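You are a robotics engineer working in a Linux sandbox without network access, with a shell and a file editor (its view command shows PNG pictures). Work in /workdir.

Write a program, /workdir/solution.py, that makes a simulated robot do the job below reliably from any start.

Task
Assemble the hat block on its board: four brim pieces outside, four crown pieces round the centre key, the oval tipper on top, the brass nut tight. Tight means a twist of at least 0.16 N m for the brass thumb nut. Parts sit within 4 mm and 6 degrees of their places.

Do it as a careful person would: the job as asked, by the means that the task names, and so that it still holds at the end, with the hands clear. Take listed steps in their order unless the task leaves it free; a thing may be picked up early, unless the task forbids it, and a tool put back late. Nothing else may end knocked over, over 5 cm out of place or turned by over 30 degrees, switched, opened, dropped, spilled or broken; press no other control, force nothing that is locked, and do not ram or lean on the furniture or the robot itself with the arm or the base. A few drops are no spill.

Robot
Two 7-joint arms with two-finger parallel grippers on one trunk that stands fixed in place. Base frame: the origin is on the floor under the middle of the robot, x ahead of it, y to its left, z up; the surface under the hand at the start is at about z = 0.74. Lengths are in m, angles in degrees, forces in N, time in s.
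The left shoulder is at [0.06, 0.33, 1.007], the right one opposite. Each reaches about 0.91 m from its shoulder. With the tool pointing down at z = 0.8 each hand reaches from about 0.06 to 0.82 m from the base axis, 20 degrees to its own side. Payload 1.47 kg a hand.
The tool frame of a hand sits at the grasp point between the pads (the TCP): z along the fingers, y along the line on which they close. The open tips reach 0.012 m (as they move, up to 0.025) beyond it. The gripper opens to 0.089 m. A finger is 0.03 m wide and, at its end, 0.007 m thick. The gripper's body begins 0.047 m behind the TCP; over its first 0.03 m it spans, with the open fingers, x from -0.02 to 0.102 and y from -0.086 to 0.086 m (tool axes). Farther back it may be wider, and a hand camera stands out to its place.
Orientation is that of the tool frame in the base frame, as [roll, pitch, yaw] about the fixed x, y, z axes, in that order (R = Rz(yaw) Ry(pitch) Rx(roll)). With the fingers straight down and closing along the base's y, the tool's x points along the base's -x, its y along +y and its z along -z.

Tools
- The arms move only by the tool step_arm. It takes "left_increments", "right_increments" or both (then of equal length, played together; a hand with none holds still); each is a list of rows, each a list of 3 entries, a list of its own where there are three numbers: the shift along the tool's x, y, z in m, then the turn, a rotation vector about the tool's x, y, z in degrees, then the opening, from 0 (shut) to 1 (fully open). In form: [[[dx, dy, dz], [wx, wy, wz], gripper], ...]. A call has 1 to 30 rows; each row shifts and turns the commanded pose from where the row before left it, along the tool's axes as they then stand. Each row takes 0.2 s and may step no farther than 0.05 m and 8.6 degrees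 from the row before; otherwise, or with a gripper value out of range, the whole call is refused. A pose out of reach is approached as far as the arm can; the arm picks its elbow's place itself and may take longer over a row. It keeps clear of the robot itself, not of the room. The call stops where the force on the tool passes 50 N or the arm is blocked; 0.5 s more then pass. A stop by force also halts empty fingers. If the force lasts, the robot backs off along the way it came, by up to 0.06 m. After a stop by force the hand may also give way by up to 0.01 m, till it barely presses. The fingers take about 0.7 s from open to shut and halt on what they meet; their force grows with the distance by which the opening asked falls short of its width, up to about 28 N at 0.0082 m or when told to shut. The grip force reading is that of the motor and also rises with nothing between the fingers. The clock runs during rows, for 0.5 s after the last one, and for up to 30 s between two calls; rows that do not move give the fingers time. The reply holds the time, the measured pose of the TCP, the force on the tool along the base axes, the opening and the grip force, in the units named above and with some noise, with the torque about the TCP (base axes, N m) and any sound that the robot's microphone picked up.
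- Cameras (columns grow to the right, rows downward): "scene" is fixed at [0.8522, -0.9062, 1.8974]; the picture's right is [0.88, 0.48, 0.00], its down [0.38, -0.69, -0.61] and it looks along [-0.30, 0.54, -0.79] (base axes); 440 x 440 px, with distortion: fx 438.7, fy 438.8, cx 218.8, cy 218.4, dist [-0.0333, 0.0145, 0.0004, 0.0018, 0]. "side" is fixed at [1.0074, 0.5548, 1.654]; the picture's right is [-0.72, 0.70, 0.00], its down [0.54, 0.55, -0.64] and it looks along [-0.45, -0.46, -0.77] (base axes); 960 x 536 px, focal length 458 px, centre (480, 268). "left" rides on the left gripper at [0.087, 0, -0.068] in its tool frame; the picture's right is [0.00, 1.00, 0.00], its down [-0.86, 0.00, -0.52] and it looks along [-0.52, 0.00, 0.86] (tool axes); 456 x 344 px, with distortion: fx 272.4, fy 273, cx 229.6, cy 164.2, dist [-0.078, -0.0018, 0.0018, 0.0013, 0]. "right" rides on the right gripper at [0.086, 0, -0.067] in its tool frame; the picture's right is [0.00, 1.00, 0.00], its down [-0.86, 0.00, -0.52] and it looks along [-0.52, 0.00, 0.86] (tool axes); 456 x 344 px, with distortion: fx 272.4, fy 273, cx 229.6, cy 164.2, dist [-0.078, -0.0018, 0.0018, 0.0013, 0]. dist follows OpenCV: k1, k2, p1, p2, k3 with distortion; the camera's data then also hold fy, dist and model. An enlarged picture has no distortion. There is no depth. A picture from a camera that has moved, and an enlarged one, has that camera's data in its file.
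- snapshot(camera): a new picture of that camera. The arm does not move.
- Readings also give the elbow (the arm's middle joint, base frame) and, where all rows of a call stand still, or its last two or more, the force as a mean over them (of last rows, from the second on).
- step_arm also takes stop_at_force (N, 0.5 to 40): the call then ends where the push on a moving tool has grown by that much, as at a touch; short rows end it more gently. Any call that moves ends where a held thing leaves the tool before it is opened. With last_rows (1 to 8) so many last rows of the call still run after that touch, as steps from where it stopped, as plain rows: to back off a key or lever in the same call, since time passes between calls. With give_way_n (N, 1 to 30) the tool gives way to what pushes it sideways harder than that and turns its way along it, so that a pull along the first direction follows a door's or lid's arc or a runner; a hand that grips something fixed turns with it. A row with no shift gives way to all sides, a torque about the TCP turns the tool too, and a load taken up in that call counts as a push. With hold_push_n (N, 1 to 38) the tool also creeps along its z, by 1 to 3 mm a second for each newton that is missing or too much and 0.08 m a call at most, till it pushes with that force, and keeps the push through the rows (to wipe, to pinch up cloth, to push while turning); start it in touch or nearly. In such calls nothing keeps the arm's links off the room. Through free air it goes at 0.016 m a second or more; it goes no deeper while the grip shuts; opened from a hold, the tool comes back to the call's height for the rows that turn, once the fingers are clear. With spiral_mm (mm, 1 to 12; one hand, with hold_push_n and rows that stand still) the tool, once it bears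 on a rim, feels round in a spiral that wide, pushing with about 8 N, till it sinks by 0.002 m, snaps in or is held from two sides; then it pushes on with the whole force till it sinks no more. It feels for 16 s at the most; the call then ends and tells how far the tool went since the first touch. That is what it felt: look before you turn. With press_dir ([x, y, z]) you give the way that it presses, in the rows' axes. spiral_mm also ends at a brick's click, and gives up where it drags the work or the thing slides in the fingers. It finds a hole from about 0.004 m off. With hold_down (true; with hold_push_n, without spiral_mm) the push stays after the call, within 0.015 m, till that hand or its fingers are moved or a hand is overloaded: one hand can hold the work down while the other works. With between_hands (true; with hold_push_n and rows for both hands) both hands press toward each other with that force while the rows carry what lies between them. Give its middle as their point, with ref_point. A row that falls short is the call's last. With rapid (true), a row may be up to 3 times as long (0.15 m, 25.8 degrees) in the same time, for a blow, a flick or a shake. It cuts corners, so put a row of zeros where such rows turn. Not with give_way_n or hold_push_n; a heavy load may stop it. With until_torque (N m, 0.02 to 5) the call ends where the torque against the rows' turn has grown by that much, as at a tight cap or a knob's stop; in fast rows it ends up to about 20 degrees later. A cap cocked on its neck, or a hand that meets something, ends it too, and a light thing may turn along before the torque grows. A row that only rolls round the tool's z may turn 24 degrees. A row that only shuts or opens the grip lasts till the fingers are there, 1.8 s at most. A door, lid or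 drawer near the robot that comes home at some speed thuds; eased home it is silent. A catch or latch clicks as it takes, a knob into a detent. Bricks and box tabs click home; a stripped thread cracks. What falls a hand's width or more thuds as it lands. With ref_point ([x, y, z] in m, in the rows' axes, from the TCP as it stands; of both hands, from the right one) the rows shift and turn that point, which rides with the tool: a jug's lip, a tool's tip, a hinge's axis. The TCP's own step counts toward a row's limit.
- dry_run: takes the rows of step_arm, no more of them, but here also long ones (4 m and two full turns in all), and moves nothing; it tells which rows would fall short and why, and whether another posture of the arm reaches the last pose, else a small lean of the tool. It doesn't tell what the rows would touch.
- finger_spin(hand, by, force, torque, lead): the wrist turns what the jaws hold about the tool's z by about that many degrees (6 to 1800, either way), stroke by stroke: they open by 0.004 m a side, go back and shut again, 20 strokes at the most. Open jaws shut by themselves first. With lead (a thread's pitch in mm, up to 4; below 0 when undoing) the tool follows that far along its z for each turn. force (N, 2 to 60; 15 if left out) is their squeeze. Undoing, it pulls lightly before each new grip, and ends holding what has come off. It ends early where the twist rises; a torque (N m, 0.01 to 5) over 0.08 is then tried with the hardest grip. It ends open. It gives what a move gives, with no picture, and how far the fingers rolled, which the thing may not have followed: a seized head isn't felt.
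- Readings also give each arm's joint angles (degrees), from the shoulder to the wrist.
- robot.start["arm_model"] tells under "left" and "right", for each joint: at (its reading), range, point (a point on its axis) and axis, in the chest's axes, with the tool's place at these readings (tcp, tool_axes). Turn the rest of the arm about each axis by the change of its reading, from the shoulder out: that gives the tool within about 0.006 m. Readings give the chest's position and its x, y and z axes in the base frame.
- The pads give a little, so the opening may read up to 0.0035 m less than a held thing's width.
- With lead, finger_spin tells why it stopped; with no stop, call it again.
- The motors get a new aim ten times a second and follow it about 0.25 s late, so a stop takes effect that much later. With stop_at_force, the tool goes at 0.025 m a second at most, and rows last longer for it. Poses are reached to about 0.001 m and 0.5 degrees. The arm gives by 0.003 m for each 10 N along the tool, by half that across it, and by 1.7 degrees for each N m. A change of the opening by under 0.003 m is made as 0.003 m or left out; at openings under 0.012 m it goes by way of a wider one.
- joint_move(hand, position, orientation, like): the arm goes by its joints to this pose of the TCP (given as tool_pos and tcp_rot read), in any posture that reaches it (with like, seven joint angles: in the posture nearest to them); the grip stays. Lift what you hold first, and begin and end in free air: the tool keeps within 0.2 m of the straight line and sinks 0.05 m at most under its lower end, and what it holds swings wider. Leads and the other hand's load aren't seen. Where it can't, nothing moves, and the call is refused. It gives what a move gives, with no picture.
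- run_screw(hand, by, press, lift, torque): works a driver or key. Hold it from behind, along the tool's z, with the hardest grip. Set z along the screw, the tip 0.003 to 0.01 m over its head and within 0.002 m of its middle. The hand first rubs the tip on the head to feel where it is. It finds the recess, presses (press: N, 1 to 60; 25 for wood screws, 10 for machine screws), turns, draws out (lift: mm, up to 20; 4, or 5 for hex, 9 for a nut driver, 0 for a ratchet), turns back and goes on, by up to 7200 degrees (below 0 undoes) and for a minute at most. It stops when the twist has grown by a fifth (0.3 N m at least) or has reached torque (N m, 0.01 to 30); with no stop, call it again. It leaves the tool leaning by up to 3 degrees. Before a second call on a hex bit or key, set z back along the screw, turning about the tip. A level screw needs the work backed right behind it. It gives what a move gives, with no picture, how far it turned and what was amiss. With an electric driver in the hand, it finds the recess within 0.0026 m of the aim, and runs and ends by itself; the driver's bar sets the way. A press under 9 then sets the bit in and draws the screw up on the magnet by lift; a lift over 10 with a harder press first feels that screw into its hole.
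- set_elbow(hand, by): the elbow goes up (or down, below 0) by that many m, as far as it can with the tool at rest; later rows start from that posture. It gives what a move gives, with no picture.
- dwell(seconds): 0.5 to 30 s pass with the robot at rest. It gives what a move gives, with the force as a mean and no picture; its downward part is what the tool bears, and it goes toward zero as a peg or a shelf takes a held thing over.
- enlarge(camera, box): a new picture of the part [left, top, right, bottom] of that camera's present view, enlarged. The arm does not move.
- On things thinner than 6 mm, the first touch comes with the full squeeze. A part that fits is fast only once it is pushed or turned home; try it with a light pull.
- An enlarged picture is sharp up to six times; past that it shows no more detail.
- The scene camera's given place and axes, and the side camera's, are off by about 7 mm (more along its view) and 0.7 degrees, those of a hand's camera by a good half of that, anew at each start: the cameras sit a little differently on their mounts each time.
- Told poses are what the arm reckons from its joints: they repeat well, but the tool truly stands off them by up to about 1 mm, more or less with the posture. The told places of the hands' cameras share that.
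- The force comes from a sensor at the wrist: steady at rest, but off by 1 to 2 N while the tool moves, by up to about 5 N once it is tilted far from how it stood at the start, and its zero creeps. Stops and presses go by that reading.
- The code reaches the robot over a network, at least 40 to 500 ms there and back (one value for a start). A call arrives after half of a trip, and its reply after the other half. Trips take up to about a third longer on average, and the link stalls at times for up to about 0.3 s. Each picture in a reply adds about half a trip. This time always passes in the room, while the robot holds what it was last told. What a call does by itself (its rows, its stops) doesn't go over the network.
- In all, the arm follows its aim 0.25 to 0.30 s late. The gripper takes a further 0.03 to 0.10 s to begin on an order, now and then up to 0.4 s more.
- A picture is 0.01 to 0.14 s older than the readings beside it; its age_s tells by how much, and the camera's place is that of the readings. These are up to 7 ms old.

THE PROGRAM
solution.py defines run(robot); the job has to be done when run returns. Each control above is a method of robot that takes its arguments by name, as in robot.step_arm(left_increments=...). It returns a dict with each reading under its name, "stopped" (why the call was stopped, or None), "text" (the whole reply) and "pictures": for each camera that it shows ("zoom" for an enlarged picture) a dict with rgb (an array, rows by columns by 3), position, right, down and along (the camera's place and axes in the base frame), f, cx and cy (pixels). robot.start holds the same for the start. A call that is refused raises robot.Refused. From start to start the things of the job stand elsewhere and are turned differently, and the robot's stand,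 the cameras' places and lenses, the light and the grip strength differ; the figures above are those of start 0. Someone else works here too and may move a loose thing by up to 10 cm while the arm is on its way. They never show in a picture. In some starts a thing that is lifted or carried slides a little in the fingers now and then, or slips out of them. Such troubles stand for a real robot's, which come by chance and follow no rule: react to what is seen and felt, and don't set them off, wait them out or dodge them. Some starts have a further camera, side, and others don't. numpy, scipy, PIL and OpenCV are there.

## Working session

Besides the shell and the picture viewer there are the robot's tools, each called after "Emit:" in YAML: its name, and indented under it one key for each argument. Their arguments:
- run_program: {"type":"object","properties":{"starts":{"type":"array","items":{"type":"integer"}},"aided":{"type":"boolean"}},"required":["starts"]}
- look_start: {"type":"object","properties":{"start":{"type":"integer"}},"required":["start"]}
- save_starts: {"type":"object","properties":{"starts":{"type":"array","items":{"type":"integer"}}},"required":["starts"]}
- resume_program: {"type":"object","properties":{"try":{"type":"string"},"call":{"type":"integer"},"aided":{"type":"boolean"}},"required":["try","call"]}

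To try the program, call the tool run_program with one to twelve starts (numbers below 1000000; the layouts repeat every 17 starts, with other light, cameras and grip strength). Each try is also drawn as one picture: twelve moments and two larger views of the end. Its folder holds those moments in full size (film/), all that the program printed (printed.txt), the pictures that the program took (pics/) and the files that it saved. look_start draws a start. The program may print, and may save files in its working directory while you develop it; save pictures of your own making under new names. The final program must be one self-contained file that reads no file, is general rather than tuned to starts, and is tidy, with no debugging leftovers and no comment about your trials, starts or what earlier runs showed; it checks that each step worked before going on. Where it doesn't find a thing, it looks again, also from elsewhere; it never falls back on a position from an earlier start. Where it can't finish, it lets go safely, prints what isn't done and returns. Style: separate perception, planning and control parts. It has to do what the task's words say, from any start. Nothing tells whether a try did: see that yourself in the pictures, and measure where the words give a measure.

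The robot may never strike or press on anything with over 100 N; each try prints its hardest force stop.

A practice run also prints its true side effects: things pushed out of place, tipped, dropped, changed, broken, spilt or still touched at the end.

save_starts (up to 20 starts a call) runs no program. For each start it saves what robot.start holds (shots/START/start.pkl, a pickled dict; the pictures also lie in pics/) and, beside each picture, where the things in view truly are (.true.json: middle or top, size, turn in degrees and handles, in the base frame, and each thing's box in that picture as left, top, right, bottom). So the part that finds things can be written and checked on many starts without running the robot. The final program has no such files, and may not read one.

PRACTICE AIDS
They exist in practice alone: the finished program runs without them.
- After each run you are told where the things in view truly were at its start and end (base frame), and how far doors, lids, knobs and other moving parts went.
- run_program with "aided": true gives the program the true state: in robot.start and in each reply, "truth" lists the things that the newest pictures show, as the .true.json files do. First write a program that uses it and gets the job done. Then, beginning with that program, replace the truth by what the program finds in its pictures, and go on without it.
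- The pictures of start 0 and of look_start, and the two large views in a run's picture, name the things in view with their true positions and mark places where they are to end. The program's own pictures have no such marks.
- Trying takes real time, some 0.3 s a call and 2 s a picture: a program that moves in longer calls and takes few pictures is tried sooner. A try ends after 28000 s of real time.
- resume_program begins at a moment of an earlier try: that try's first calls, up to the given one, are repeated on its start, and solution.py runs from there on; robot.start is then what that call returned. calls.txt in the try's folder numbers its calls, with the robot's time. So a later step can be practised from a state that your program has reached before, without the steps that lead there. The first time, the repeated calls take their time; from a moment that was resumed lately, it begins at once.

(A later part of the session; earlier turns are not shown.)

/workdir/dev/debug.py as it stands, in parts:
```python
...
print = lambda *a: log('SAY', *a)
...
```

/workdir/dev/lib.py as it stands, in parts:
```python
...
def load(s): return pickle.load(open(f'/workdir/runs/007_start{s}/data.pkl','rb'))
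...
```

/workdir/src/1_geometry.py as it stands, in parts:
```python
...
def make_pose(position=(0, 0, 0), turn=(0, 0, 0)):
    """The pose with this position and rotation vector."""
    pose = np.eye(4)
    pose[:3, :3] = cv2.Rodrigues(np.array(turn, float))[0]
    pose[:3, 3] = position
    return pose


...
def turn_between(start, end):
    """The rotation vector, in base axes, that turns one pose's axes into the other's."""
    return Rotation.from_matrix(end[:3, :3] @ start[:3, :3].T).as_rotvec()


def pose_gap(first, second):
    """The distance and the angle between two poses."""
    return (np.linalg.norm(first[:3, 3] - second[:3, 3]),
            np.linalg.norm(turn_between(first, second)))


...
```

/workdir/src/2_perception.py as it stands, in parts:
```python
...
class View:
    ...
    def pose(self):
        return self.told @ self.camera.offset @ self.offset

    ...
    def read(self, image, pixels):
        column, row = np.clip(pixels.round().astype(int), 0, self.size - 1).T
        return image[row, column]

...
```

```bash
cd /workdir; sed -n 421,560p src/2_perception.py; cat src/3_planning.py
```

```text
    return found


def calibrate(views, things, reaches):
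    """Finds how the cameras sit on their mounts from several views of the same things."""
    sharp = [thing for thing in things if thing.shape is not HAT]
    mounts = [CameraFreedom(camera, (5, 5, 6, 0.5, 0.5, 0.5)) for camera in {view.camera for view in views}]
    fit(views, sharp, things, mounts + [sliding([thing]) for thing in sharp] + wobbles(views), reaches)


def measure_held(views, held, tool, others):
    """Fits a thing between the pads, where it may have slid or swung. Returns how sure that is."""
    start, best = held.pose, (0.0, held.pose)
    for swing in (0, 14, -14, 28, -28, 42, -42):
        held.pose = turned(start, tool[:3, 1] * swing * DEG, tool[:3, 3])
        freedom = Freedom([held], tool, (5, 1, 5, 3, 8, 3))
        if swing == 0:
            fit(views, [held], others, [freedom], (3, 2, 1.2, 0.8))
            best = (sureness(views, held, others) or 0, held.pose)
        if best[0] < HELD_SURE:
            sweep(views, [held], others, freedom, (0, 2, 4), (15 * MM, 15 * MM, 8 * DEG), (21, 21, 17))
            fit(views, [held], others, [freedom], (3, 2, 1.2, 0.8))
            best = max(best, (sureness(views, held, others) or 0, held.pose), key=lambda trial: trial[0])
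        if best[0] >= HELD_SURE:
            break
    held.pose = best[1]
    return best[0]


HELD_SURE = 0.55


class Scene:
    """What is known of the things: the board with the parts on it, the loose parts and the hat."""

    def __init__(self):
        self.board, self.mounted, self.loose, self.bystanders = None, [], [], []
        self.haunts = []

    @property
    def assembly(self):
        return [self.board, *self.mounted] if self.board else []

    @property
    def things(self):
        return self.assembly + self.loose + self.bystanders

    def missing(self, held=()):
        shapes = [BOARD, HAT, *PARTS]
        for thing in (*self.things, *held):
            shapes.remove(thing.shape)
        return shapes

    def without(self, thing):
        rest = copy.copy(self)
        rest.loose = [other for other in self.loose if other is not thing]
        return rest

    def add(self, things):
        for thing in things:
            if thing.shape is BOARD:
                self.board = thing
            else:
                (self.bystanders if thing.shape is HAT else self.loose).append(thing)
            self.haunts.append(thing.corners[:, :2])

    def seats(self, shape):
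        """The poses at which a part of this shape belongs on the board."""
        turns = np.arange(0, 2 * np.pi, np.pi / 4 if shape is NUT else np.pi)
        return [self.board.pose @ flat_pose(0, 0, 0, turn) @ make_pose(shape.seat) for turn in turns]

    def free_seats(self, shape):
        taken = [thing for thing in self.mounted if thing.shape is shape]
        return [seat for seat in self.seats(shape) if all(thing.offset_from(seat)[0] > 0.03 for thing in taken)]

    def move_assembly(self, pose):
        change = pose @ inverse(self.board.pose)
        for thing in self.assembly:
            thing.pose = change @ thing.pose

    def assembly_sureness(self, views, held=()):
        marks = [agreement(views, thing, [*self.things, *held]) for thing in self.assembly]
        points = sum(count for _, count in marks)
        return sum(share * count for share, count in marks) / points if points > 30 else None

    def measure_assembly(self, views, held=(), span=5 * MM):
        """Fits the board and the parts on it to the views. Returns whether they are where expected."""
        before, others = self.board.pose, [*self.things, *held]
        self.move_assembly(flat_pose(*before[:2, 3], TABLE_Z, yaw_of(before)))
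        settle(views, self.assembly, others, span, turn=span / 0.15)
        together = Freedom(self.assembly, self.board.pose, (5, 5, 0.5, 0.05, 0.05, 3))
        singly = [sliding([thing], 0.4, 0.3) for thing in self.mounted]
        fit(views, self.assembly, others, [together, *singly], (1.5, 1, 0.8))
        confirmed = (self.assembly_sureness(views, held) or 0) > 0.38
        if not confirmed:
            self.move_assembly(before)
        return confirmed

    def measure_loose(self, views, thing, held=()):
        """Fits a loose part to the views. Returns whether it is there, or None if they don't tell."""
        before, others = thing.pose, [*self.things, *held]
        settle(views, [thing], others)
        sure = sureness(views, thing, others)
        if sure is None or sure < 0.45:
            thing.pose = before
        return None if sure is None else sure >= 0.45

    def refind_assembly(self, views, held=()):
        """Looks for the board, with what is on it, anywhere in the views."""
        before = self.board.pose
        for _, pose in TableMap(views).candidates(BOARD, np.eye(4), held, most=4):
            turn = wrap(2 * (yaw_of(pose) - yaw_of(before))) / 2
            for yaw in (0, turn, turn - 10 * DEG, turn + 10 * DEG):
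                self.move_assembly(flat_pose(*pose[:3, 3], yaw_of(before) + yaw))
                if self.measure_assembly(views, held, span=12 * MM):
                    return True
        self.move_assembly(before)
        return False

    def update(self, views, held=()):
        """Brings all that the views show up to date. Returns whether the board's place is known."""
        board_known = self.board is None or self.assembly_sureness(views, held) is None
        board_known = board_known or self.measure_assembly(views, held) or self.refind_assembly(views, held)
        self.loose = [thing for thing in self.loose if self.measure_loose(views, thing, held) is not False]
        self.add(find_things(views, self.missing(held), [*self.things, *held]))
        return board_known and self.board is not None


# ======================================================================================
# Planning
# ======================================================================================

SHOULDERS = {"left": np.array([0.06, 0.33, 1.007]), "right": np.array([0.06, -0.33, 1.007])}
SIDES = {"left": 1, "right": -1}
UPPER_ARM, FOREARM, WRIST_OFFSET, TOOL_LENGTH = 0.2977, 0.3512, 0.076, 0.247
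ARM_FOLDED = 0.15
TWIST_LIMIT = 150 * DEG
TRAVEL_Z = TABLE_Z + 0.18


def heading_of(hand, point):
    x, y = point[:2] - SHOULDERS[hand][:2]
    return np.arctan2(y, x)


def wrist_span(hand, pose):
    """The vector from the shoulder to the wrist, and how far the last joint is twisted."""
    axis = pose[:3, 2]
    flange = pose[:3, 3] - TOOL_LENGTH * axis - SHOULDERS[hand]
    out = flange - 0.15 * UP
    out = unit(out - (out @ axis) * axis)
    twist = np.arctan2(np.cross(pose[:3, 0], out) @ axis, out @ pose[:3, 0])
    return flange - WRIST_OFFSET * out, twist


def reach_to_spare(hand, pose):
    """How far a tool pose lies within the arm's reach; negative where it is out of it."""
    span, twist = wrist_span(hand, pose)
    if abs(twist) > TWIST_LIMIT:
        return -1.0
    return min(UPPER_ARM + FOREARM - np.linalg.norm(span), np.linalg.norm(span[:2]) - ARM_FOLDED + 0.04)


def pulled_in(hand, pose, spare=0.012):
    """The pose, moved level towards or away from the shoulder as far as it takes to be in reach."""
    for _ in range(4):
        span = wrist_span(hand, pose)[0]
        longest = np.sqrt(max((UPPER_ARM + FOREARM - spare) ** 2 - span[2] ** 2, 0.04))
        length = np.linalg.norm(span[:2])
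        pose = shifted(pose, unit(span * (1, 1, 0)) * (np.clip(length, ARM_FOLDED - 0.035, longest) - length))
    return pose


def posture(hand, pose):
    """Rough joint angles, in degrees, that reach a tool pose with the elbow up."""
    span, twist = wrist_span(hand, pose)
    length = np.clip(np.linalg.norm(span), 0.14, UPPER_ARM + FOREARM - 0.001)
    elbow = np.arccos((UPPER_ARM ** 2 + FOREARM ** 2 - length ** 2) / (2 * UPPER_ARM * FOREARM))
    lift = np.arccos((UPPER_ARM ** 2 + length ** 2 - FOREARM ** 2) / (2 * UPPER_ARM * length))
    shoulder = np.arctan2(np.hypot(*span[:2]), span[2]) - lift - 10.2 * DEG
    bend = 202.9 * DEG - elbow
    lean = np.arctan2(pose[:2, 2] @ unit(span[:2]), -pose[2, 2])
    heading = np.arctan2(span[1], span[0])
    side = SIDES[hand]
    return np.array([-side * heading, shoulder, 0, bend, 0, np.pi - shoulder - bend - lean, side * twist]) / DEG


def swing(hand, start, end, shares):
    """Poses on the way from start to end, round the shoulder and never through the last joint's stop."""
    def polar(pose):
        yaw, tilt = split_turn(pose)
        heading = heading_of(hand, pose[:3, 3])
        radius = np.linalg.norm(pose[:2, 3] - SHOULDERS[hand][:2])
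        return np.r_[radius, heading, pose[2, 3], wrap(yaw - heading), tilt]

    first, last = polar(start), polar(end)
    poses = []
    for radius, heading, z, twist, *tilt in first + np.outer(shares, last - first):
        x, y = SHOULDERS[hand][:2] + radius * np.array([np.cos(heading), np.sin(heading)])
        poses.append(tool_pose((x, y, z), heading + twist) @ make_pose(turn=tilt))
    return poses


def rise(hand, pose, load=None):
    """Poses from this one up to where the gripper, and a load given in its frame, pass over everything."""
    points = gripper_solid(0).vertices if load is None else np.r_[gripper_solid(0).vertices, load.corners]
    height = TRAVEL_Z - apply(pose, points)[:, 2].min()
    steps = np.linspace(0, height, int(height / 0.03) + 2)[1:] if height > 2 * MM else []
    return [pulled_in(hand, shifted(pose, step * UP), 0.005 + 0.05 * step) for step in steps]


def parking(hand):
    return tool_pose((0.27, 0.58 * SIDES[hand], 1.1), 50 * DEG * SIDES[hand])


def viewpoint(hand, target, distance, twist, pitch=CAMERA_LEAN):
    """A tool pose from which the hand's camera looks at a point; at full pitch it looks straight down."""
    pose = tool_pose((0, 0, 0), heading_of(hand, np.asarray(target)) + twist, pitch)
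    sight = apply(pose, [-np.sin(CAMERA_LEAN), 0, np.cos(CAMERA_LEAN)])
    return pulled_in(hand, shifted(pose, target - distance * sight - apply(pose, CAMERA_IN_TOOL)), 0.03)


def survey_views(hand, round_number=0):
    """Viewpoints that cover a hand's half of the table; each round has other ones."""
    side = SIDES[hand]
    stations = ((0.34, 0.47, 0.48, 65, 31), (0.62, 0.50, 0.48, -30, 31), (0.70, 0.25, 0.46, 25, 31),
                (0.48, 0.33, 0.38, 0, 31), (0.40, 0.10, 0.46, -70, 31), (0.44, 0.22, 0.42, -135, 5),
                (0.50, 0.28, 0.42, 125, 5))
    jitter = np.random.default_rng(round_number).uniform(-1, 1, (len(stations), 3)) * (round_number > 0)
    return [viewpoint(hand, (x + 0.08 * dx, side * (y + 0.1 * dy), TABLE_Z), distance,
                      side * np.clip(twist + 30 * turn, -135, 135) * DEG, pitch * DEG)
            for (x, y, distance, twist, pitch), (dx, dy, turn) in zip(stations, jitter)]


def views_around(hand, point):
    target = (point[0], point[1], TABLE_Z)
    return [viewpoint(hand, target, 0.46, twist * DEG, pitch * DEG) for twist, pitch in ((-50, 20), (0, 31), (50, 20))]


def nearest_hand(point):
    return min(HANDS, key=lambda hand: np.linalg.norm(point[:2] - SHOULDERS[hand][:2]))


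class Grip:
    """A way to hold a part: the tool's pose in the part's frame and the part's width there."""

    def __init__(self, pose, width, cost):
        self.pose, self.width, self.cost = pose, width, cost


def grip_sites(shape):
    """Where an upright part can be pinched: middle, closing direction, width, heights of tips and wall, cost."""
    if shape in (LONG_BRIM, SHORT_BRIM):
        a, b = (BRIM_INNER + BRIM_WIDTH / 2 - 0.5) * MM
        for off in (0, 8, -8, 16, -16, 22, -22):
            t = (off + (90 if shape is LONG_BRIM else 0)) * DEG
            middle = np.array([a * np.cos(t), b * np.sin(t)]) - shape.seat[:2]
            yield middle, np.arctan2(a * np.sin(t), b * np.cos(t)), 51 * MM, 9.7 * MM, 20 * MM, abs(off) / 16
    elif shape is SHORT_CROWN:
        yield (-4 * MM, 0), np.pi / 2, 54 * MM, 60 * MM, 95 * MM, 0
    elif shape is LONG_CROWN:
        for x, tips in itertools.product((0, 7, -7, 8.5, -8.5, 10, -10, 11.5, -11.5), (67.5, 71)):
            yield (x * MM, 2 * MM), np.pi / 2, 50.6 * MM, tips * MM, 100 * MM, abs(x) / 40 + (tips - 67.5) / 10
    elif shape is KEY:
        yield (0, 0), np.pi / 2, 21.6 * MM, 102.8 * MM, 117 * MM, 0
        yield (0, 0), 0, 29.6 * MM, 102.8 * MM, 117 * MM, 0.2
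    elif shape is TIPPER:
        yield (0, 0), np.pi / 2, 52 * MM, 3 * MM, 13 * MM, 0
    else:
        for closing in np.arange(0, np.pi, np.pi / 8):
            yield (0, 0), closing, 37.2 * MM, 3.5 * MM, 17.5 * MM, 0


def pinch(middle, closing, width, tips, wall, pitch, roll=0.0):
    """The tool pose whose pads reach down to the given height and bear on the wall about its middle."""
    pose = tool_pose((0, 0, 0), closing - np.pi / 2, pitch, roll)
    x, z = np.meshgrid(np.linspace(-PAD_HALF_WIDTH, PAD_HALF_WIDTH, 31), tip_reach(width) - np.arange(38) * MM)
    pad = apply(pose, np.c_[x.ravel(), np.zeros(x.size), z.ravel()])
    lift = tips + abs(np.sin(roll)) * (width / 2 + 8 * MM) - pad[:, 2].min()
    bearing = pad[pad[:, 2] <= pad[:, 2].min() + wall - tips].mean(axis=0)
    return shifted(pose, (middle[0] - bearing[0], middle[1] - bearing[1], lift))


@lru_cache(maxsize=None)
def grips_for(shape, fetching):
    """Grips on an upright part, best first. For fetching it, the tool may also lean sideways."""
    grips = []
    for middle, closing, width, tips, wall, cost in grip_sites(shape):
        pitches = (0,) if shape is NUT and not fetching else (0, 8, -8, 15, -15, 22, 30, 38)
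        rolls = (0, 7, -7, 13, -13) if fetching else (0,)
        for flip, pitch, roll in itertools.product((0, np.pi), pitches, rolls):
            low = min(tips, 4 * MM) if roll and tips < 0.02 else tips
            pose = pinch(middle, closing + flip, width, low, wall, pitch * DEG, roll * DEG)
            grips.append(Grip(pose, width, cost + abs(pitch) / 20 + (pitch / 30) ** 2 + abs(roll) / 3))
    return sorted(grips, key=lambda grip: grip.cost)


def clearance(points, obstacles):
    return min([points[:, 2].min() - TABLE_Z] + [thing.distance(points) for thing in obstacles])


def passable(hand, tool, gap, obstacles, load, margin, straight):
    """Whether the gripper can stand at a pose, and leave it upwards, at first straight, with its load."""
    if min(reach_to_spare(hand, shifted(tool, height * UP)) for height in (0, straight)) < 6 * MM:
        return False
    near = [thing for thing in obstacles if np.linalg.norm((thing.middle - tool[:3, 3])[:2]) < thing.shape.radius + 0.25]
    for pose in [tool, shifted(tool, 12 * MM * UP), *rise(hand, tool, load)]:
        points = apply(pose, gripper_solid(gap).skin)
        if points[:, 2].min() < TABLE_Z + 1.5 * MM or any(thing.distance(points) < margin for thing in near):
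            return False
        aside = np.linalg.norm((pose - tool)[:2, 3]) > MM
        if aside and any(thing.distance(apply(pose, load.skin)) < 4 * MM for thing in near):
            return False
    return True


def opening_for(hand, thing, grip, obstacles):
    """The opening with which the fingers can come down on a part, or None if there is no way."""
    tool, load = thing.pose @ grip.pose, Thing(thing.shape, inverse(grip.pose))
    others = [other for other in obstacles if other is not thing]
    for spare in (11 * MM, 6 * MM):
        gap = grip.width + 2 * spare
        if passable(hand, tool, gap, others, load, 3 * MM, approach_height(thing.shape)):
            return gap
    return None


def approach_height(shape):
    """How far above its grip the tool stands when the fingertips are just clear of the part."""
    return 0.055 if shape in (SHORT_CROWN, LONG_CROWN) else 0.04


def hover_height(shape):
    """How far above its seat a part is clear of all that it has to fit into."""
    return {KEY: SPINDLE_TOP - FLOOR + 6, TIPPER: 40, NUT: 22}.get(shape, 29) * MM


RELEASE_SPARE = 2.5 * MM


def can_seat(hand, shape, grip, seat, scene):
    load = Thing(shape, inverse(grip.pose))
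    obstacles = [*scene.assembly, *scene.loose, *scene.bystanders]
    tool = seat @ grip.pose
    if shape is NUT and abs(wrist_span(hand, tool)[1]) > 50 * DEG:
        return False
    return passable(hand, tool, grip.width + 2 * RELEASE_SPARE, obstacles, load, 1.3 * MM, hover_height(shape))


def strain(hand, pose):
    """A cost for working near the end of the arm's reach or of its last joint's range."""
    twist = abs(wrist_span(hand, pose)[1])
    return max(0, 1 - reach_to_spare(hand, pose) / 0.03) + 0.3 * (twist / TWIST_LIMIT) ** 4


class Move:
    """A plan to take a part with a hand and bring it to a goal: its seat, or a place on the table."""

    def __init__(self, hand, thing, grip, opening, goal, seating):
        self.hand, self.thing, self.grip, self.opening = hand, thing, grip, opening
        self.goal, self.seating = goal, seating


def plan_seating(scene, things, refused=()):
    """The best way to bring one of these parts straight to a seat, or None."""
    options = []
    for thing, hand in itertools.product(things, HANDS):
        seats = scene.free_seats(thing.shape)
        for grip in grips_for(thing.shape, False):
            if reach_to_spare(hand, thing.pose @ grip.pose) > 0 and (hand, thing, grip) not in refused:
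                cost = grip.cost + strain(hand, thing.pose @ grip.pose) + (hand != nearest_hand(thing.middle)) * 0.3
                options += [(cost + strain(hand, seat @ grip.pose), hand, thing, grip, seat) for seat in seats
                            if reach_to_spare(hand, seat @ grip.pose) > 0]
    for _, hand, thing, grip, seat in sorted(options, key=lambda option: option[0]):
        if can_seat(hand, thing.shape, grip, seat, scene):
            opening = opening_for(hand, thing, grip, scene.things)
            if opening:
                return Move(hand, thing, grip, opening, seat, True)
    return None


def free_places(scene, shape, near):
    """Points with room for a part, inside the area where things have stood, the nearest first."""
    area = ConvexHull(np.concatenate(scene.haunts)).equations
    spots = np.mgrid[0.25:0.8:0.03, -0.6:0.6:0.03].reshape(2, -1).T
    size = np.linalg.norm(shape.vertices[:, :2], axis=1).max()
    spots = spots[(spots @ area[:, :2].T + area[:, 2]).max(axis=1) < -0.6 * size]
    for thing in scene.things:
        outline = ConvexHull(thing.corners[:, :2]).equations
        spots = spots[(spots @ outline[:, :2].T + outline[:, 2]).max(axis=1) > size + 0.015]
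    return spots[np.argsort(np.linalg.norm(spots - near[:2], axis=1))]


def places_to_put(scene, hand, shape, grip, near):
    """Poses on the table at which the hand can put down a part that it holds with this grip."""
    load = Thing(shape, inverse(grip.pose))
    for spot in free_places(scene, shape, near)[:120:3]:
        for twist in (0, 45, -45, 90, -90, 130, -130):
            yaw = heading_of(hand, spot) + twist * DEG - split_turn(grip.pose)[0]
            place = flat_pose(*spot, TABLE_Z, yaw)
            if passable(hand, place @ grip.pose, grip.width + 0.014, scene.things, load, 3 * MM, 0.03):
                yield place


def plan_fetch(scene, thing, refused=()):
    """A way to bring a part to a place on the table from where it can go to its seat, or None."""
    rest = scene.without(thing)
    options = [(grip.cost + strain(hand, thing.pose @ grip.pose), hand, grip)
               for hand in HANDS for grip in grips_for(thing.shape, True)
               if reach_to_spare(hand, thing.pose @ grip.pose) > 0 and (hand, thing, grip) not in refused]
    takes = ((hand, grip, opening_for(hand, thing, grip, scene.things))
             for _, hand, grip in sorted(options, key=lambda option: option[0]))
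    for hand, grip, opening in itertools.islice((take for take in takes if take[2]), 3):
        for place in places_to_put(rest, hand, thing.shape, grip, (scene.board.middle + SHOULDERS[hand]) / 2):
            onward = plan_seating(rest, [Thing(thing.shape, place)])
            if onward:
                return Move(hand, thing, grip, opening, place, False)
    return None


def snug_pose(scene, shape, seat):
    """The seat, moved a little to where the part has most room between the lips and its neighbours."""
    if shape in (KEY, TIPPER, NUT):
        below = [thing.pose for thing in scene.mounted if thing.shape is KEY and shape is TIPPER]
        turn = wrap(2 * (yaw_of(below[0]) - yaw_of(seat))) / 2 if below else 0
        return seat @ flat_pose(0, 0, 0, turn)
    outline = shape.skin[shape.skin[:, 2] < 12 * MM] * (1, 1, 0) + 10 * MM * UP
    rim = shape.edges[(shape.edges[:, :2, 2] < 1e-6).all(axis=1), 0]
    peers = [thing for thing in scene.mounted if thing.shape.colour == shape.colour]

    def outside(points, a, b):
        x, y = points[:, 0] / MM, points[:, 1] / MM
        return (np.hypot(x / a, y / b) - 1) / np.hypot(x / a ** 2, y / b ** 2) * np.hypot(x / a, y / b)

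    def crowding(move):
        pose = seat @ flat_pose(move[0] * MM, move[1] * MM, 0, move[2] * DEG)
        points = apply(inverse(scene.board.pose) @ pose, rim)
        if shape.colour == "red":
            gaps = [-outside(points, 153.55, 137.55), outside(points, 101.55, 85.55)]
        else:
            gaps = [0.4 - outside(points, 98, 82)]
        gaps += [thing.shape.distance(apply(inverse(thing.pose) @ pose, outline)) / MM for thing in peers]
        return sum(np.exp(-2 * np.clip(np.sort(gap)[:12], -3, 3)).mean() for gap in gaps) + 0.02 * move @ move

    move = np.clip(minimize(crowding, np.zeros(3), method="Powell", options={"xtol": 0.03, "ftol": 1e-3}).x, -2, 2)
    return seat @ flat_pose(move[0] * MM, move[1] * MM, 0, move[2] * DEG)
```

```bash
cd /workdir; cat src/4_control.py src/5_job.py dev/debug.py dev/lib.py dev/build.sh
```

```text
# ======================================================================================
# Control
# ======================================================================================

class Arm:
    """One arm with its gripper and its camera."""

    def __init__(self, rig, hand):
        self.rig, self.robot, self.hand = rig, rig.robot, hand
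        self.camera = Camera()
        self.opening = min(1.0, self.gap / FULL_GAP)
        self.load = None

    @property
    def pose(self):
        turn = Rotation.from_euler("xyz", self.rig.readings[self.hand + "_tcp_rot"], degrees=True)
        return make_pose(self.rig.readings[self.hand + "_tool_pos"], turn.as_rotvec())

    @property
    def gap(self):
        return self.rig.readings[self.hand + "_finger_gap"]

    @property
    def force(self):
        return np.array(self.rig.readings[self.hand + "_wrist_force"])

    def held(self):
        """The load as a thing in the base frame, in a list; an empty list without one."""
        return [Thing(self.load.shape, self.pose @ self.load.pose)] if self.load else []

    def call(self, tool, **arguments):
        """Calls one of the robot's tools that move. Returns why it stopped, or None."""
        try:
            reply = getattr(self.robot, tool)(**arguments)
        except self.robot.Refused as refusal:
            raise Trouble(f"the robot refused a move ({refusal})") from None
        self.rig.readings.update(reply)
        if self.load and self.opening == 0 and self.gap < 0.012:
            self.load = None
            raise Trouble("the part left the fingers")
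        return reply["stopped"]

    def step(self, rows, **options):
        return self.call("step_arm", **{self.hand + "_increments": rows}, **options)

    def rows(self, poses):
        steps = [inverse(first) @ second for first, second in zip([self.pose, *poses], poses)]
        return [[step[:3, 3].tolist(), (turn_between(np.eye(4), step) / DEG).tolist(), self.opening] for step in steps]

    def _rows_needed(self, target, stride, turn):
        path = swing(self.hand, self.pose, target, np.linspace(0, 1, 9))
        distance, angle = np.sum([pose_gap(first, second) for first, second in zip(path, path[1:])], axis=0)
        return max(1, int(np.ceil(max(distance / stride, angle / turn))))

    def glide(self, target):
        """Moves through free air, starting and ending gently."""
        stride, turn = (0.02, 5 * DEG) if self.load else (0.03, 5.3 * DEG)
        legs = (self._rows_needed(target, stride, turn) + 27) // 28
        for end in swing(self.hand, self.pose, target, np.arange(1, legs + 1) / legs):
            shares = np.linspace(0, 1, min(self._rows_needed(end, stride, turn) + 1, 30) + 1)[1:]
            stopped = self.step(self.rows(swing(self.hand, self.pose, end, shares ** 2 * (3 - 2 * shares))))
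            if stopped:
                raise Trouble(f"a move was stopped ({stopped})")
        if pose_gap(self.pose, target)[0] > 0.012:
            raise Trouble("the hand fell short of its aim")

    def feel(self, target, stride=4 * MM, force=5.0):
        """Moves slowly until it gets there or touches something. Returns whether it touched."""
        legs = (self._rows_needed(target, stride, 2 * DEG) + 28) // 29
        for end in swing(self.hand, self.pose, target, np.arange(1, legs + 1) / legs):
            count = min(self._rows_needed(end, stride, 2 * DEG), 30)
            stopped = self.step(self.rows(swing(self.hand, self.pose, end, np.arange(1, count + 1) / count)),
                                stop_at_force=force)
            if stopped and "force" not in stopped:
                raise Trouble(f"a move was stopped ({stopped})")
            if stopped:
                return True
        return False

    def creep(self, target):
        """Moves slowly through a space that ought to be free."""
        if self.feel(target):
            raise Trouble("the hand touched something on its way")

    def jump(self, target):
        """Goes by the joints from one high pose to another, which also puts the elbow back up."""
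        turn = Rotation.from_matrix(target[:3, :3]).as_euler("xyz", degrees=True)
        stopped = self.call("joint_move", hand=self.hand, position=target[:3, 3].tolist(), orientation=turn.tolist(),
                            like=posture(self.hand, target).tolist())
        if stopped:
            raise Trouble(f"a move was stopped ({stopped})")

    def ascend(self):
        """Rises to where the hand and its load pass over everything."""
        path = rise(self.hand, self.pose, self.load)
        straight = [pose for pose in path if np.linalg.norm((pose - self.pose)[:2, 3]) < MM]
        for pose in straight[-1:] + path[len(straight):][-1:]:
            self.glide(pose)

    def travel(self, target):
        """Goes over everything to a high pose, or to the high pose above a low one."""
        self.rig.make_room(self)
        self.ascend()
        above = ([target] + rise(self.hand, target, self.load))[-1]
        if self.load:
            self.glide(above)
            return
        try:
            self.glide(pulled_in(self.hand, shifted(self.pose, max(0, 1.0 - self.pose[2, 3]) * UP)))
            self.jump(pulled_in(self.hand, shifted(above, max(0, 1.0 - above[2, 3]) * UP), 0.02))
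        except Trouble:
            self.glide(above)

    def descend(self, target):
        """Comes down from above to a pose near other things."""
        path = rise(self.hand, target, self.load)
        straight = [pose for pose in path if np.linalg.norm((pose - target)[:2, 3]) < MM]
        for pose in path[-1:]:
            self.glide(pose)
        for pose in straight[-1:] if len(straight) < len(path) else []:
            self.creep(pose)
        self.creep(target)

    def set_gap(self, gap):
        self.opening = float(np.clip(gap / FULL_GAP, 0, 1))
        self.step([[[0, 0, 0], [0, 0, 0], self.opening]])

    def let_go(self, spare):
        self.load = None
        self.set_gap(self.gap + 2 * spare + 1.5 * MM)

    def look(self, detail=None):
        """A view from the hand's camera and, for points of detail, an enlarged one of them."""
        gripper = Thing(gripper_solid(self.gap), self.pose)
        views = [View(self.camera, self.robot.snapshot(camera=self.hand)["pictures"][self.hand], gripper)]
        box = None if detail is None else views[0].box_round(detail)
        if box:
            views.append(View(self.camera, self.robot.enlarge(camera=self.hand, box=box)["pictures"]["zoom"], gripper))
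        return views


class Rig:
    """The robot: its latest readings and its two arms, of which one works at a time."""

    def __init__(self, robot):
        self.robot, self.readings = robot, dict(robot.start)
        self.arms = {hand: Arm(self, hand) for hand in HANDS}

    def make_room(self, arm):
        for other in self.arms.values():
            if other is not arm:
                self.park(other)

    def park(self, arm):
        if pose_gap(arm.pose, parking(arm.hand))[0] > 0.03:
            arm.ascend()
            try:
                arm.jump(parking(arm.hand))
            except Trouble:
                arm.glide(parking(arm.hand))

    def tour(self, hand, viewpoints):
        """Pictures from as many of the viewpoints as the hand can get to."""
        arm, views = self.arms[hand], []
        for pose in viewpoints:
            try:
                arm.travel(pose)
            except Trouble as trouble:
                print(f"A viewpoint was left out: {trouble}.")
            views += arm.look()
        return views


# ======================================================================================
# The job
# ======================================================================================

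class Job:
    """Finds the parts and mounts them one by one, looking again whenever something is amiss."""

    def __init__(self, robot):
        self.rig, self.scene = Rig(robot), Scene()
        self.refused = set()
        self.rounds = 0
        self.tight = False

    def survey(self):
        views = [view for hand in HANDS for view in self.rig.tour(hand, survey_views(hand, self.rounds))]
        self.rounds += 1
        return views

    def get_bearings(self):
        """Calibrates the hands' cameras on the things on the table and finds those things."""
        views = self.survey()
        for arm in self.rig.arms.values():
            arm.camera.tint = table_tint([view for view in views if view.camera is arm.camera])
        plain = guess_things(views, [LONG_BRIM, LONG_BRIM, LONG_CROWN, LONG_CROWN, SHORT_BRIM, SHORT_BRIM])
        calibrate(views, plain, (12, 9, 6, 4, 3, 2))
        self.scene.update(views)
        calibrate(views, self.scene.things, (3, 2, 1.5, 1))

    def search(self, arm=None, point=None):
        """Looks round a point and then, as long as something is missing, over the whole table."""
        held = arm.held() if arm else []
        if arm and self.scene.update(self.rig.tour(arm.hand, views_around(arm.hand, point)), held) \
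                and set(self.scene.missing(held)) <= {HAT}:
            return
        for _ in range(3):
            if self.scene.update(self.survey(), held) and set(self.scene.missing(held)) <= {HAT}:
                return

    def next_shape(self):
        done = [thing.shape for thing in self.scene.mounted]
        return next((shape for shape in PARTS if done.count(shape) < PARTS.count(shape)), None)

    def plan(self, shape):
        things = [thing for thing in self.scene.loose if thing.shape is shape]
        if not things or not self.scene.board:
            raise Trouble(f"the {shape.name if self.scene.board else BOARD.name} was not found")
        move = plan_seating(self.scene, things, self.refused)
        for thing in things:
            move = move or plan_fetch(self.scene, thing, self.refused)
        if not move:
            raise Trouble(f"no way was found to take the {shape.name}")
        return move

    def take(self, move):
        """Looks at the part from close by, grips it and lifts it off the table."""
        arm, thing, grip = self.rig.arms[move.hand], move.thing, move.grip
        above = shifted(thing.pose @ grip.pose, approach_height(thing.shape) * UP)
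        arm.travel(above)
        arm.set_gap(FULL_GAP)
        arm.glide(([above] + rise(arm.hand, above))[-1])
        if self.scene.measure_loose(arm.look(), thing) is False:
            raise Trouble(f"the {thing.shape.name} is not where it was")
        arm.set_gap(move.opening)
        arm.descend(shifted(thing.pose @ grip.pose, approach_height(thing.shape) * UP))
        if not self.scene.measure_loose(arm.look(), thing):
            raise Trouble(f"the {thing.shape.name} is not where it was")
        tool = thing.pose @ grip.pose
        arm.creep(shifted(tool, (approach_height(thing.shape) - 0.012) * UP))
        arm.creep(tool)
        arm.set_gap(0)
        if abs(arm.gap + 1.5 * MM - grip.width) > 5 * MM:
            arm.set_gap(move.opening)
            raise Trouble(f"the fingers did not close on the {thing.shape.name} as they should")
        self.scene.loose.remove(thing)
        arm.load = Thing(thing.shape, inverse(arm.pose) @ thing.pose)
        arm.glide(shifted(arm.pose, 0.02 * UP))

    def check_load(self, arm, views):
        """Measures how the part lies in the fingers. Returns it as a thing in the base frame."""
        held, = arm.held()
        if measure_held(views, held, arm.pose, [held]) < 0.3:
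            raise Trouble(f"the {held.shape.name} is not seen in the fingers")
        arm.load.pose = inverse(arm.pose) @ held.pose
        return held

    def aim(self, arm, goal):
        """Measures the part and the board from where the hand stands. Returns the tool's pose at the seat."""
        shape = arm.load.shape
        views = arm.look(Thing(shape, goal).corners)
        held = self.check_load(arm, views)
        if not self.scene.measure_assembly(views, [held]):
            return None
        seat = min(self.scene.seats(shape), key=lambda seat: sum(pose_gap(seat, goal)))
        return snug_pose(self.scene, shape, seat)

    def seat(self, move):
        """Carries the part in the hand to its seat and lowers it in."""
        arm, shape, goal = self.rig.arms[move.hand], move.thing.shape, move.goal
        hover = hover_height(shape) * UP
        for attempt in range(5):
            arm.travel(shifted(goal @ inverse(arm.load.pose), hover))
            goal = self.aim(arm, goal)
            if goal is None:
                raise Trouble("the board is not where it was")
            arm.descend(shifted(goal @ inverse(arm.load.pose), hover))
            goal = self.aim(arm, goal)
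            if goal is None:
                raise Trouble("the board is not where it was")
            tool = goal @ inverse(arm.load.pose)
            for height in (hover - 2 * MM * UP, hover - 4 * MM * UP):
                arm.creep(shifted(tool, height))
            if shape is NUT:
                return self.screw_on(arm, tool)
            if not arm.feel(shifted(tool, 10 * MM * UP), 2.5 * MM, 4):
                arm.feel(shifted(tool, -3 * MM * UP), 1.2 * MM, 4)
            if arm.pose[2, 3] < tool[2, 3] + 2.5 * MM:
                held = self.check_load(arm, arm.look())
                arm.let_go(RELEASE_SPARE)
                self.scene.mounted.append(Thing(shape, goal))
                arm.creep(shifted(arm.pose, approach_height(shape) * UP))
                self.scene.measure_assembly(arm.look())
                return
            arm.glide(shifted(tool, hover))
        raise Trouble(f"the {shape.name} would not go into its seat")

    def screw_on(self, arm, tool):
        arm.feel(shifted(tool, -3 * MM * UP), 1.0 * MM, 4)
        arm.load = None
        for _ in range(3):
            arm.call("finger_spin", hand=arm.hand, by=1800, force=15, torque=0.25, lead=1.25)
            print(self.rig.readings["text"])
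        arm.opening = arm.gap / FULL_GAP
        arm.set_gap(0.05)
        self.scene.mounted.append(Thing(NUT, self.scene.seats(NUT)[0]))
        arm.creep(shifted(arm.pose, 0.04 * UP))
        arm.look()

    def put_down(self, arm, place):
        shape = arm.load.shape
        arm.travel(shifted(place @ inverse(arm.load.pose), 0.02 * UP))
        self.check_load(arm, arm.look())
        tool = place @ inverse(arm.load.pose)
        arm.descend(shifted(tool, 0.01 * UP))
        arm.feel(shifted(tool, -4 * MM * UP), 1.5 * MM, 4)
        self.scene.add(arm.held())
        self.scene.loose[-1].pose = place
        arm.let_go(6 * MM)
        arm.creep(shifted(arm.pose, approach_height(shape) * UP))

    def work(self):
        self.get_bearings()
        if set(self.scene.missing()) - {HAT}:
            self.search()
        troubles = 0
        while (shape := self.next_shape()) and troubles < 3:
            move = None
            try:
                move = self.plan(shape)
                self.take(move)
                if move.seating:
                    self.seat(move)
                else:
                    self.put_down(self.rig.arms[move.hand], move.goal)
            except Trouble as trouble:
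                print(f"Trouble with the {shape.name}: {trouble}.")
                troubles += 1
                arm = self.rig.arms[move.hand] if move else None
                if arm and arm.load:
                    return
                self.search(arm, move.thing.middle if move else None)
        for arm in self.rig.arms.values():
            self.rig.park(arm)


def run(robot):
    Job(robot).work()


# ---- dev wrapper ----
import pickle, time, traceback, os
from PIL import Image
_S = dict(n=0, t=0, truth=[], views=[])
_NAMES={'block board':BOARD,'long brim piece':LONG_BRIM,'short brim piece':SHORT_BRIM,'short crown piece':SHORT_CROWN,'long crown piece':LONG_CROWN,'centre key block':KEY,'oval tipper':TIPPER,'brass thumb nut':NUT}
_print = print
def log(*a): _print('[%d %.0f]' % (_S['n'], _S['t']), *a, flush=True)
print = lambda *a: log('SAY', *a)
def _six(P): return '(%s|%s)' % (' '.join('%.1f' % v for v in P[:3, 3] * 1e3), ' '.join('%.1f' % v for v in turn_between(np.eye(4), P) / DEG))
def _diff(A, B): return '(%s|%s)' % (' '.join('%.1f' % v for v in (A - B)[:3, 3] * 1e3), ' '.join('%.1f' % v for v in turn_between(B, A) / DEG))
def _overlay(v, things, others, sc=2):
    im = cv2.resize(v.rgb, None, fx=sc, fy=sc, interpolation=cv2.INTER_CUBIC)
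    for c in contours_of([v], things, others, 1 * MM):
        for u, s in zip(c.pixels, c.support()):
            cv2.circle(im, tuple(np.round(((u + .5) * sc - .5) * 8).astype(int)), 7, (0, 255, 255) if s > .4 else (255, 0, 0), -1, cv2.LINE_AA, 3)
    return im
def _save(tag, views, things, others):
    if len(views) > 2: return
    Image.fromarray(np.hstack([cv2.resize(_overlay(v, things, others), (912, 688)) for v in views])).save('o%03d_%s.jpg' % (_S['n'], tag), quality=85)
def _true_rel():
    T = [t for t in _S['truth'] if t['name'] in _NAMES]
    b = [t for t in T if t['name'] == 'block board']
    if not b: return ''
    b = b[0]; B = flat_pose(*b['centre'][:2], .74, b['yaw'] * DEG); out = []
    for t in T:
        s = _NAMES[t['name']]; c = apply(inverse(B), np.array(t['centre']))
        if s is BOARD or np.hypot(*c[:2]) > .16: continue
        k = min((0, 1), key=lambda k: np.linalg.norm(c * [1 - 2 * k, 1 - 2 * k, 1] - s.seat - s.middle))
        d = (c * [1 - 2 * k, 1 - 2 * k, 1] - s.seat - s.middle) * 1e3
        out.append('%s(%.1f %.1f %.1f|%.0f t%s)' % (''.join(w[0] for w in s.name.split()), *d, (t['yaw'] - b['yaw'] + 90) % 180 - 90, t.get('tilt')))
    return 'TRUE board %s %s ' % (b['centre'][:2], b['yaw']) + ' '.join(out)
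class _Robot:
    def __init__(s, r): s.r = r; s.start = r.start; s.Refused = r.Refused
    def __getattr__(s, name):
        f = getattr(s.r, name)
        def g(**k):
            _S['n'] += 1
            rep = f(**k)
            _S['t'] = rep.get('time', _S['t'])
            if name in ('step_arm', 'joint_move', 'finger_spin'):
                h = k.get('hand') or [x for x in HANDS if x + '_increments' in k][0]
                M = make_pose(rep[h + '_tool_pos'], Rotation.from_euler('xyz', rep[h + '_tcp_rot'], degrees=True).as_rotvec())
                C = _S.get('cmd' + h, M)
                if name == 'joint_move': C = make_pose(k['position'], Rotation.from_euler('xyz', k['orientation'], degrees=True).as_rotvec())
                elif name == 'step_arm' and not rep['stopped']:
                    for r in k[h + '_increments']: C = C @ make_pose(r[0], np.array(r[1]) * DEG)
                else: C = M
                _S['cmd' + h] = C; _S['e'] = _diff(M, C)
            if rep.get('truth'): _S['truth'] = rep['truth']
            if rep.get('stopped'): log('  stopped', name, rep['stopped'][:150])
            if name == 'finger_spin': log('  spin', k, rep['text'].replace('\n', '; ')[:1200])
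            elif 'sound' in rep.get('text', '') or 'heard' in rep.get('text', ''): log('  sound', [l for l in rep['text'].split('\n') if 'sound' in l or 'heard' in l])
            return rep
        return g
def _wrap(owner, name, after):
    f = owner[name] if isinstance(owner, dict) else getattr(owner, name)
    def g(*a, **k):
        t0 = time.process_time(); r = f(*a, **k); _S['cpu'] = time.process_time() - t0; after(r, *a, **k); return r
    if isinstance(owner, dict): owner[name] = g
    else: setattr(owner, name, g)
def _move(m):
    y, t = split_turn(m.grip.pose); return '%s %s at %s c%.1f p%.0f r%.0f g(%.0f,%.0f) o%.0f %s' % (m.thing.shape.name, m.hand, m.thing.middle[:2].round(3), m.grip.cost, t[1] / DEG, t[0] / DEG, *(m.grip.pose[:2, 3] * 1e3), m.opening * 1e3, 'seat%s' % m.goal[:2, 3].round(2) if m.seating else 'FETCH%s' % m.goal[:2, 3].round(2))
def _plan(r, job, shape): _S['grip'] = r.grip.pose; log('PLAN', _move(r), 'cpu %.1f' % _S['cpu'])
_wrap(Job, 'plan', _plan)
_wrap(Arm, 'feel', lambda r, arm, target, *a, **k: log('  feel', 'TOUCH' if r else '', _diff(arm.pose, target), 'e', _S['e'], arm.force, arm.rig.readings[arm.hand + '_joint angles'] if r else ''))
_wrap(Arm, 'set_gap', lambda r, arm, gap: log('  gap %.1f -> %.1f' % (gap * 1e3, arm.gap * 1e3), 'e', _S['e'], arm.force))
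def _look(r, arm, *a, **k):
    _S['views'].append((_S['n'], arm.hand, arm.pose, arm.gap, arm.load and arm.load.pose, arm.camera.offset, arm.camera.tint, [dict(rgb=v.rgb, told=v.told, focal=v.focal, centre=v.centre, lens=v.lens) for v in r], _S['truth'], [(t.shape.name, t.pose, t in _S['job'].scene.mounted) for t in _S['job'].scene.things], arm.load and arm.load.shape.name))
_wrap(Arm, 'look', _look)
def _held(r, views, held, tool, others):
    log('  held %.2f' % r, _six(inverse(tool) @ held.pose @ _S['grip']), 'cpu %.1f' % _S['cpu']); _S['held'] = held
    _save('held', views, [held], [held])
_wrap(globals(), 'measure_held', _held)
def _asm(r, sc, views, held=(), **k):
    B = sc.board.pose
    log('  asm', r, '%.2f' % (sc.assembly_sureness(views, held) or 0), (B[:3, 3] * 1e3).round(1), '%.2f' % (yaw_of(B) / DEG), ' '.join(_six(inverse(min(sc.seats(t.shape), key=lambda s: sum(pose_gap(s, t.pose)))) @ t.pose).replace(' 0.0|0.0 0.0', '|').replace('-0.0', '0.0') for t in sc.mounted[-3:]), 'cpu %.1f' % _S['cpu'])
    _save('asm', views, [*sc.assembly, *held], [*sc.things, *held])
_wrap(Scene, 'measure_assembly', _asm)
def _loose(r, sc, views, thing, held=()):
    if len(views) <= 2:
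        log('  loose', r, '%.2f' % (sureness(views, thing, sc.things) or 0), (thing.middle * 1e3).round(1), '%.1f' % (yaw_of(thing.pose) / DEG)); _save('loose', views, [thing], sc.things)
_wrap(Scene, 'measure_loose', _loose)
_wrap(Scene, 'update', lambda r, sc, views, *a: log('UPDATE', r, len(views), 'missing', [s.name for s in sc.missing(*a)], 'cpu %.1f' % _S['cpu']))
_wrap(Job, 'seat', lambda r, *a: log(_true_rel()))
_wrap(Job, 'get_bearings', lambda r, job: log('CAL', *[_six(a.camera.offset) for a in job.rig.arms.values()]))
_wrap(globals(), 'snug_pose', lambda r, sc, shape, seat: log('  snug', _six(inverse(seat) @ r), 'cpu %.1f' % _S['cpu']))
_init = Job.__init__
def _new(self, robot): _S['job'] = self; _init(self, robot)
Job.__init__ = _new
_run = run
def run(robot):
    try: _run(_Robot(robot))
    except Exception: _print(traceback.format_exc())
    finally: pickle.dump(_S['views'], open('views.pkl', 'wb'))
    log('END', _true_rel())
    _print('-' * 2600)
import sys,pickle,glob,time,os
from PIL import Image, ImageDraw
_g=globals()
for f in sorted(glob.glob('/workdir/src/*.py')): exec(compile(open(f).read(),f,'exec'),_g)
def load(s): return pickle.load(open(f'/workdir/runs/007_start{s}/data.pkl','rb'))
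STARTS=[0,1,2,5,6,8,10,11,13,37]
NAMES={'block board':BOARD,'long brim piece':LONG_BRIM,'short brim piece':SHORT_BRIM,'short crown piece':SHORT_CROWN,'long crown piece':LONG_CROWN,'centre key block':KEY,'oval tipper':TIPPER,'brass thumb nut':NUT,'blocked hat':HAT}
def true_things(truth):
    out=[]
    for t in truth:
        if t['name'] not in NAMES: continue
        s=NAMES[t['name']]; P=flat_pose(0,0,0,t['yaw']*DEG); P[:3,3]=np.array(t['centre'])-P[:3,:3]@s.middle
        if abs(P[2,3]-.74)<.003: P[2,3]=.74
        out.append(Thing(s,P))
    return out
def pic(rep): return list(rep['pictures'].values())[0]
def mont(ims,out='/workdir/m1.png',cols=3,scale=1.0):
    ims=[Image.fromarray(i).convert('RGB') for i in ims]
    w=int(max(i.width for i in ims)*scale); h=int(max(i.height for i in ims)*scale)
    W=Image.new('RGB',(w*cols,h*((len(ims)+cols-1)//cols)))
    for k,i in enumerate(ims):
        i=i.resize((int(i.width*scale),int(i.height*scale)),Image.BICUBIC)
        ImageDraw.Draw(i).text((3,3),str(k),fill=(255,255,0))
        W.paste(i,((k%cols)*w,(k//cols)*h))
    W.save(out)
def tool_of(rep,h):
    return make_pose(rep[h+'_tool_pos'],Rotation.from_euler('xyz',rep[h+'_tcp_rot'],degrees=True).as_rotvec())
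def views_of(s):
    d=load(s); cams={k:Camera() for k in('left','right','scene','side')}; V=[]
    for kind,cam,mv,sn in d[1:]:
        g=Thing(gripper_solid(mv[cam+'_finger_gap']),tool_of(mv,cam)) if cam in HANDS else None
        v=View(cams[cam],pic(sn),g); v.kind=kind; v.name=cam; v.truth=true_things(sn['truth']); V.append(v)
    for k,c in cams.items(): c.tint=table_tint([v for v in V if v.name==k])
    return V,cams
def classes(v):
    im=np.zeros_like(v.rgb)
    for k,c in dict(table=(60,120,60),dark=(0,0,160),brass=(255,255,0),wood=(255,220,160),red=(255,0,0),purple=(255,0,255)).items(): im[v.colours[k]]=c
    im[~v.clear]=v.rgb[~v.clear]; return im
def overlay(v,things,others=None,sc=2):
    im=cv2.resize(v.rgb,None,fx=sc,fy=sc,interpolation=cv2.INTER_CUBIC)
    for c in contours_of([v],things,things if others is None else others,1*MM):
        for u,s in zip(c.pixels,c.support()):
            cv2.circle(im,tuple(np.round(((u+.5)*sc-.5)*8).astype(int)),7,(0,255,255) if s>.4 else (255,0,0),-1,cv2.LINE_AA,3)
    return im
#!/bin/sh
# build.sh [debug]: concatenates src/ into solution.py
cd /workdir; cat src/*.py > solution.py
[ "$1" = debug ] && cat dev/debug.py >> solution.py
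python3 -c "import solution" && rm -rf __pycache__
```

```bash
cd /workdir; export OMP_NUM_THREADS=1 OPENBLAS_NUM_THREADS=1; cat > /tmp/a.py <<'E'
exec(open('/workdir/dev/lib.py').read())
V=pickle.load(open('/workdir/runs/009_start1/views.pkl','rb'))
for e in V:
    n=e[0]
    if e[9]:
        P=e[9][0][1]; print(n,e[9][0][0],'%.1e'%abs(P[:3,:3]@P[:3,:3].T-np.eye(3)).max(), e[4] is not None and '%.1e'%abs(e[4][:3,:3]@e[4][:3,:3].T-np.eye(3)).max())
E
python3 /tmp/a.py
```

```text
50 board 6.7e-16 False
55 board 6.7e-16 False
64 board 6.7e-16 3.3e-16
68 board 8.2e-15 2.2e-15
73 board 1.2e-13 3.7e-15
76 board 1.2e-13 False
82 board 1.7e-12 False
87 board 1.7e-12 False
95 board 1.7e-12 7.8e-16
99 board 2.3e-11 1.8e-15
104 board 3.3e-10 1.3e-15
107 board 3.3e-10 False
113 board 4.6e-09 False
118 board 4.6e-09 False
126 board 4.6e-09 7.8e-16
130 board 6.4e-08 1.0e-14
135 board 8.9e-07 3.2e-15
138 board 8.9e-07 False
144 board 1.2e-05 False
149 board 1.2e-05 False
158 board 1.2e-05 4.4e-16
162 board 1.7e-04 1.1e-14
167 board 2.4e-03 1.3e-14
170 board 2.4e-03 False
177 board 3.4e-02 False
181 board 3.4e-02 False
189 board 3.4e-02 6.7e-16
```

```bash
cd /workdir; export OMP_NUM_THREADS=1 OPENBLAS_NUM_THREADS=1; ls; python3 - <<'E'
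import re
p='src/1_geometry.py'; s=open(p).read()
s=s.replace('''def pose_gap(first, second):''','''def trued(pose):
    """The pose with its axes made square again, so that rounding errors do not build up."""
    return make_pose(pose[:3, 3], turn_between(np.eye(4), pose))


def pose_gap(first, second):''')
open(p,'w').write(s)
p='src/2_perception.py'; s=open(p).read()
s=s.replace("            thing.pose = change @ thing.pose","            thing.pose = trued(change @ thing.pose)")
open(p,'w').write(s)
E
grep -n trued src/*.py; dev/build.sh debug
```

```text
all_truth.txt
dev
m1.png
m2.png
pics
runs
shots
solution.py
src
start0
src/1_geometry.py:51:def trued(pose):
src/2_perception.py:197:            thing.pose = trued(change @ thing.pose)
src/2_perception.py:499:            thing.pose = trued(change @ thing.pose)
```

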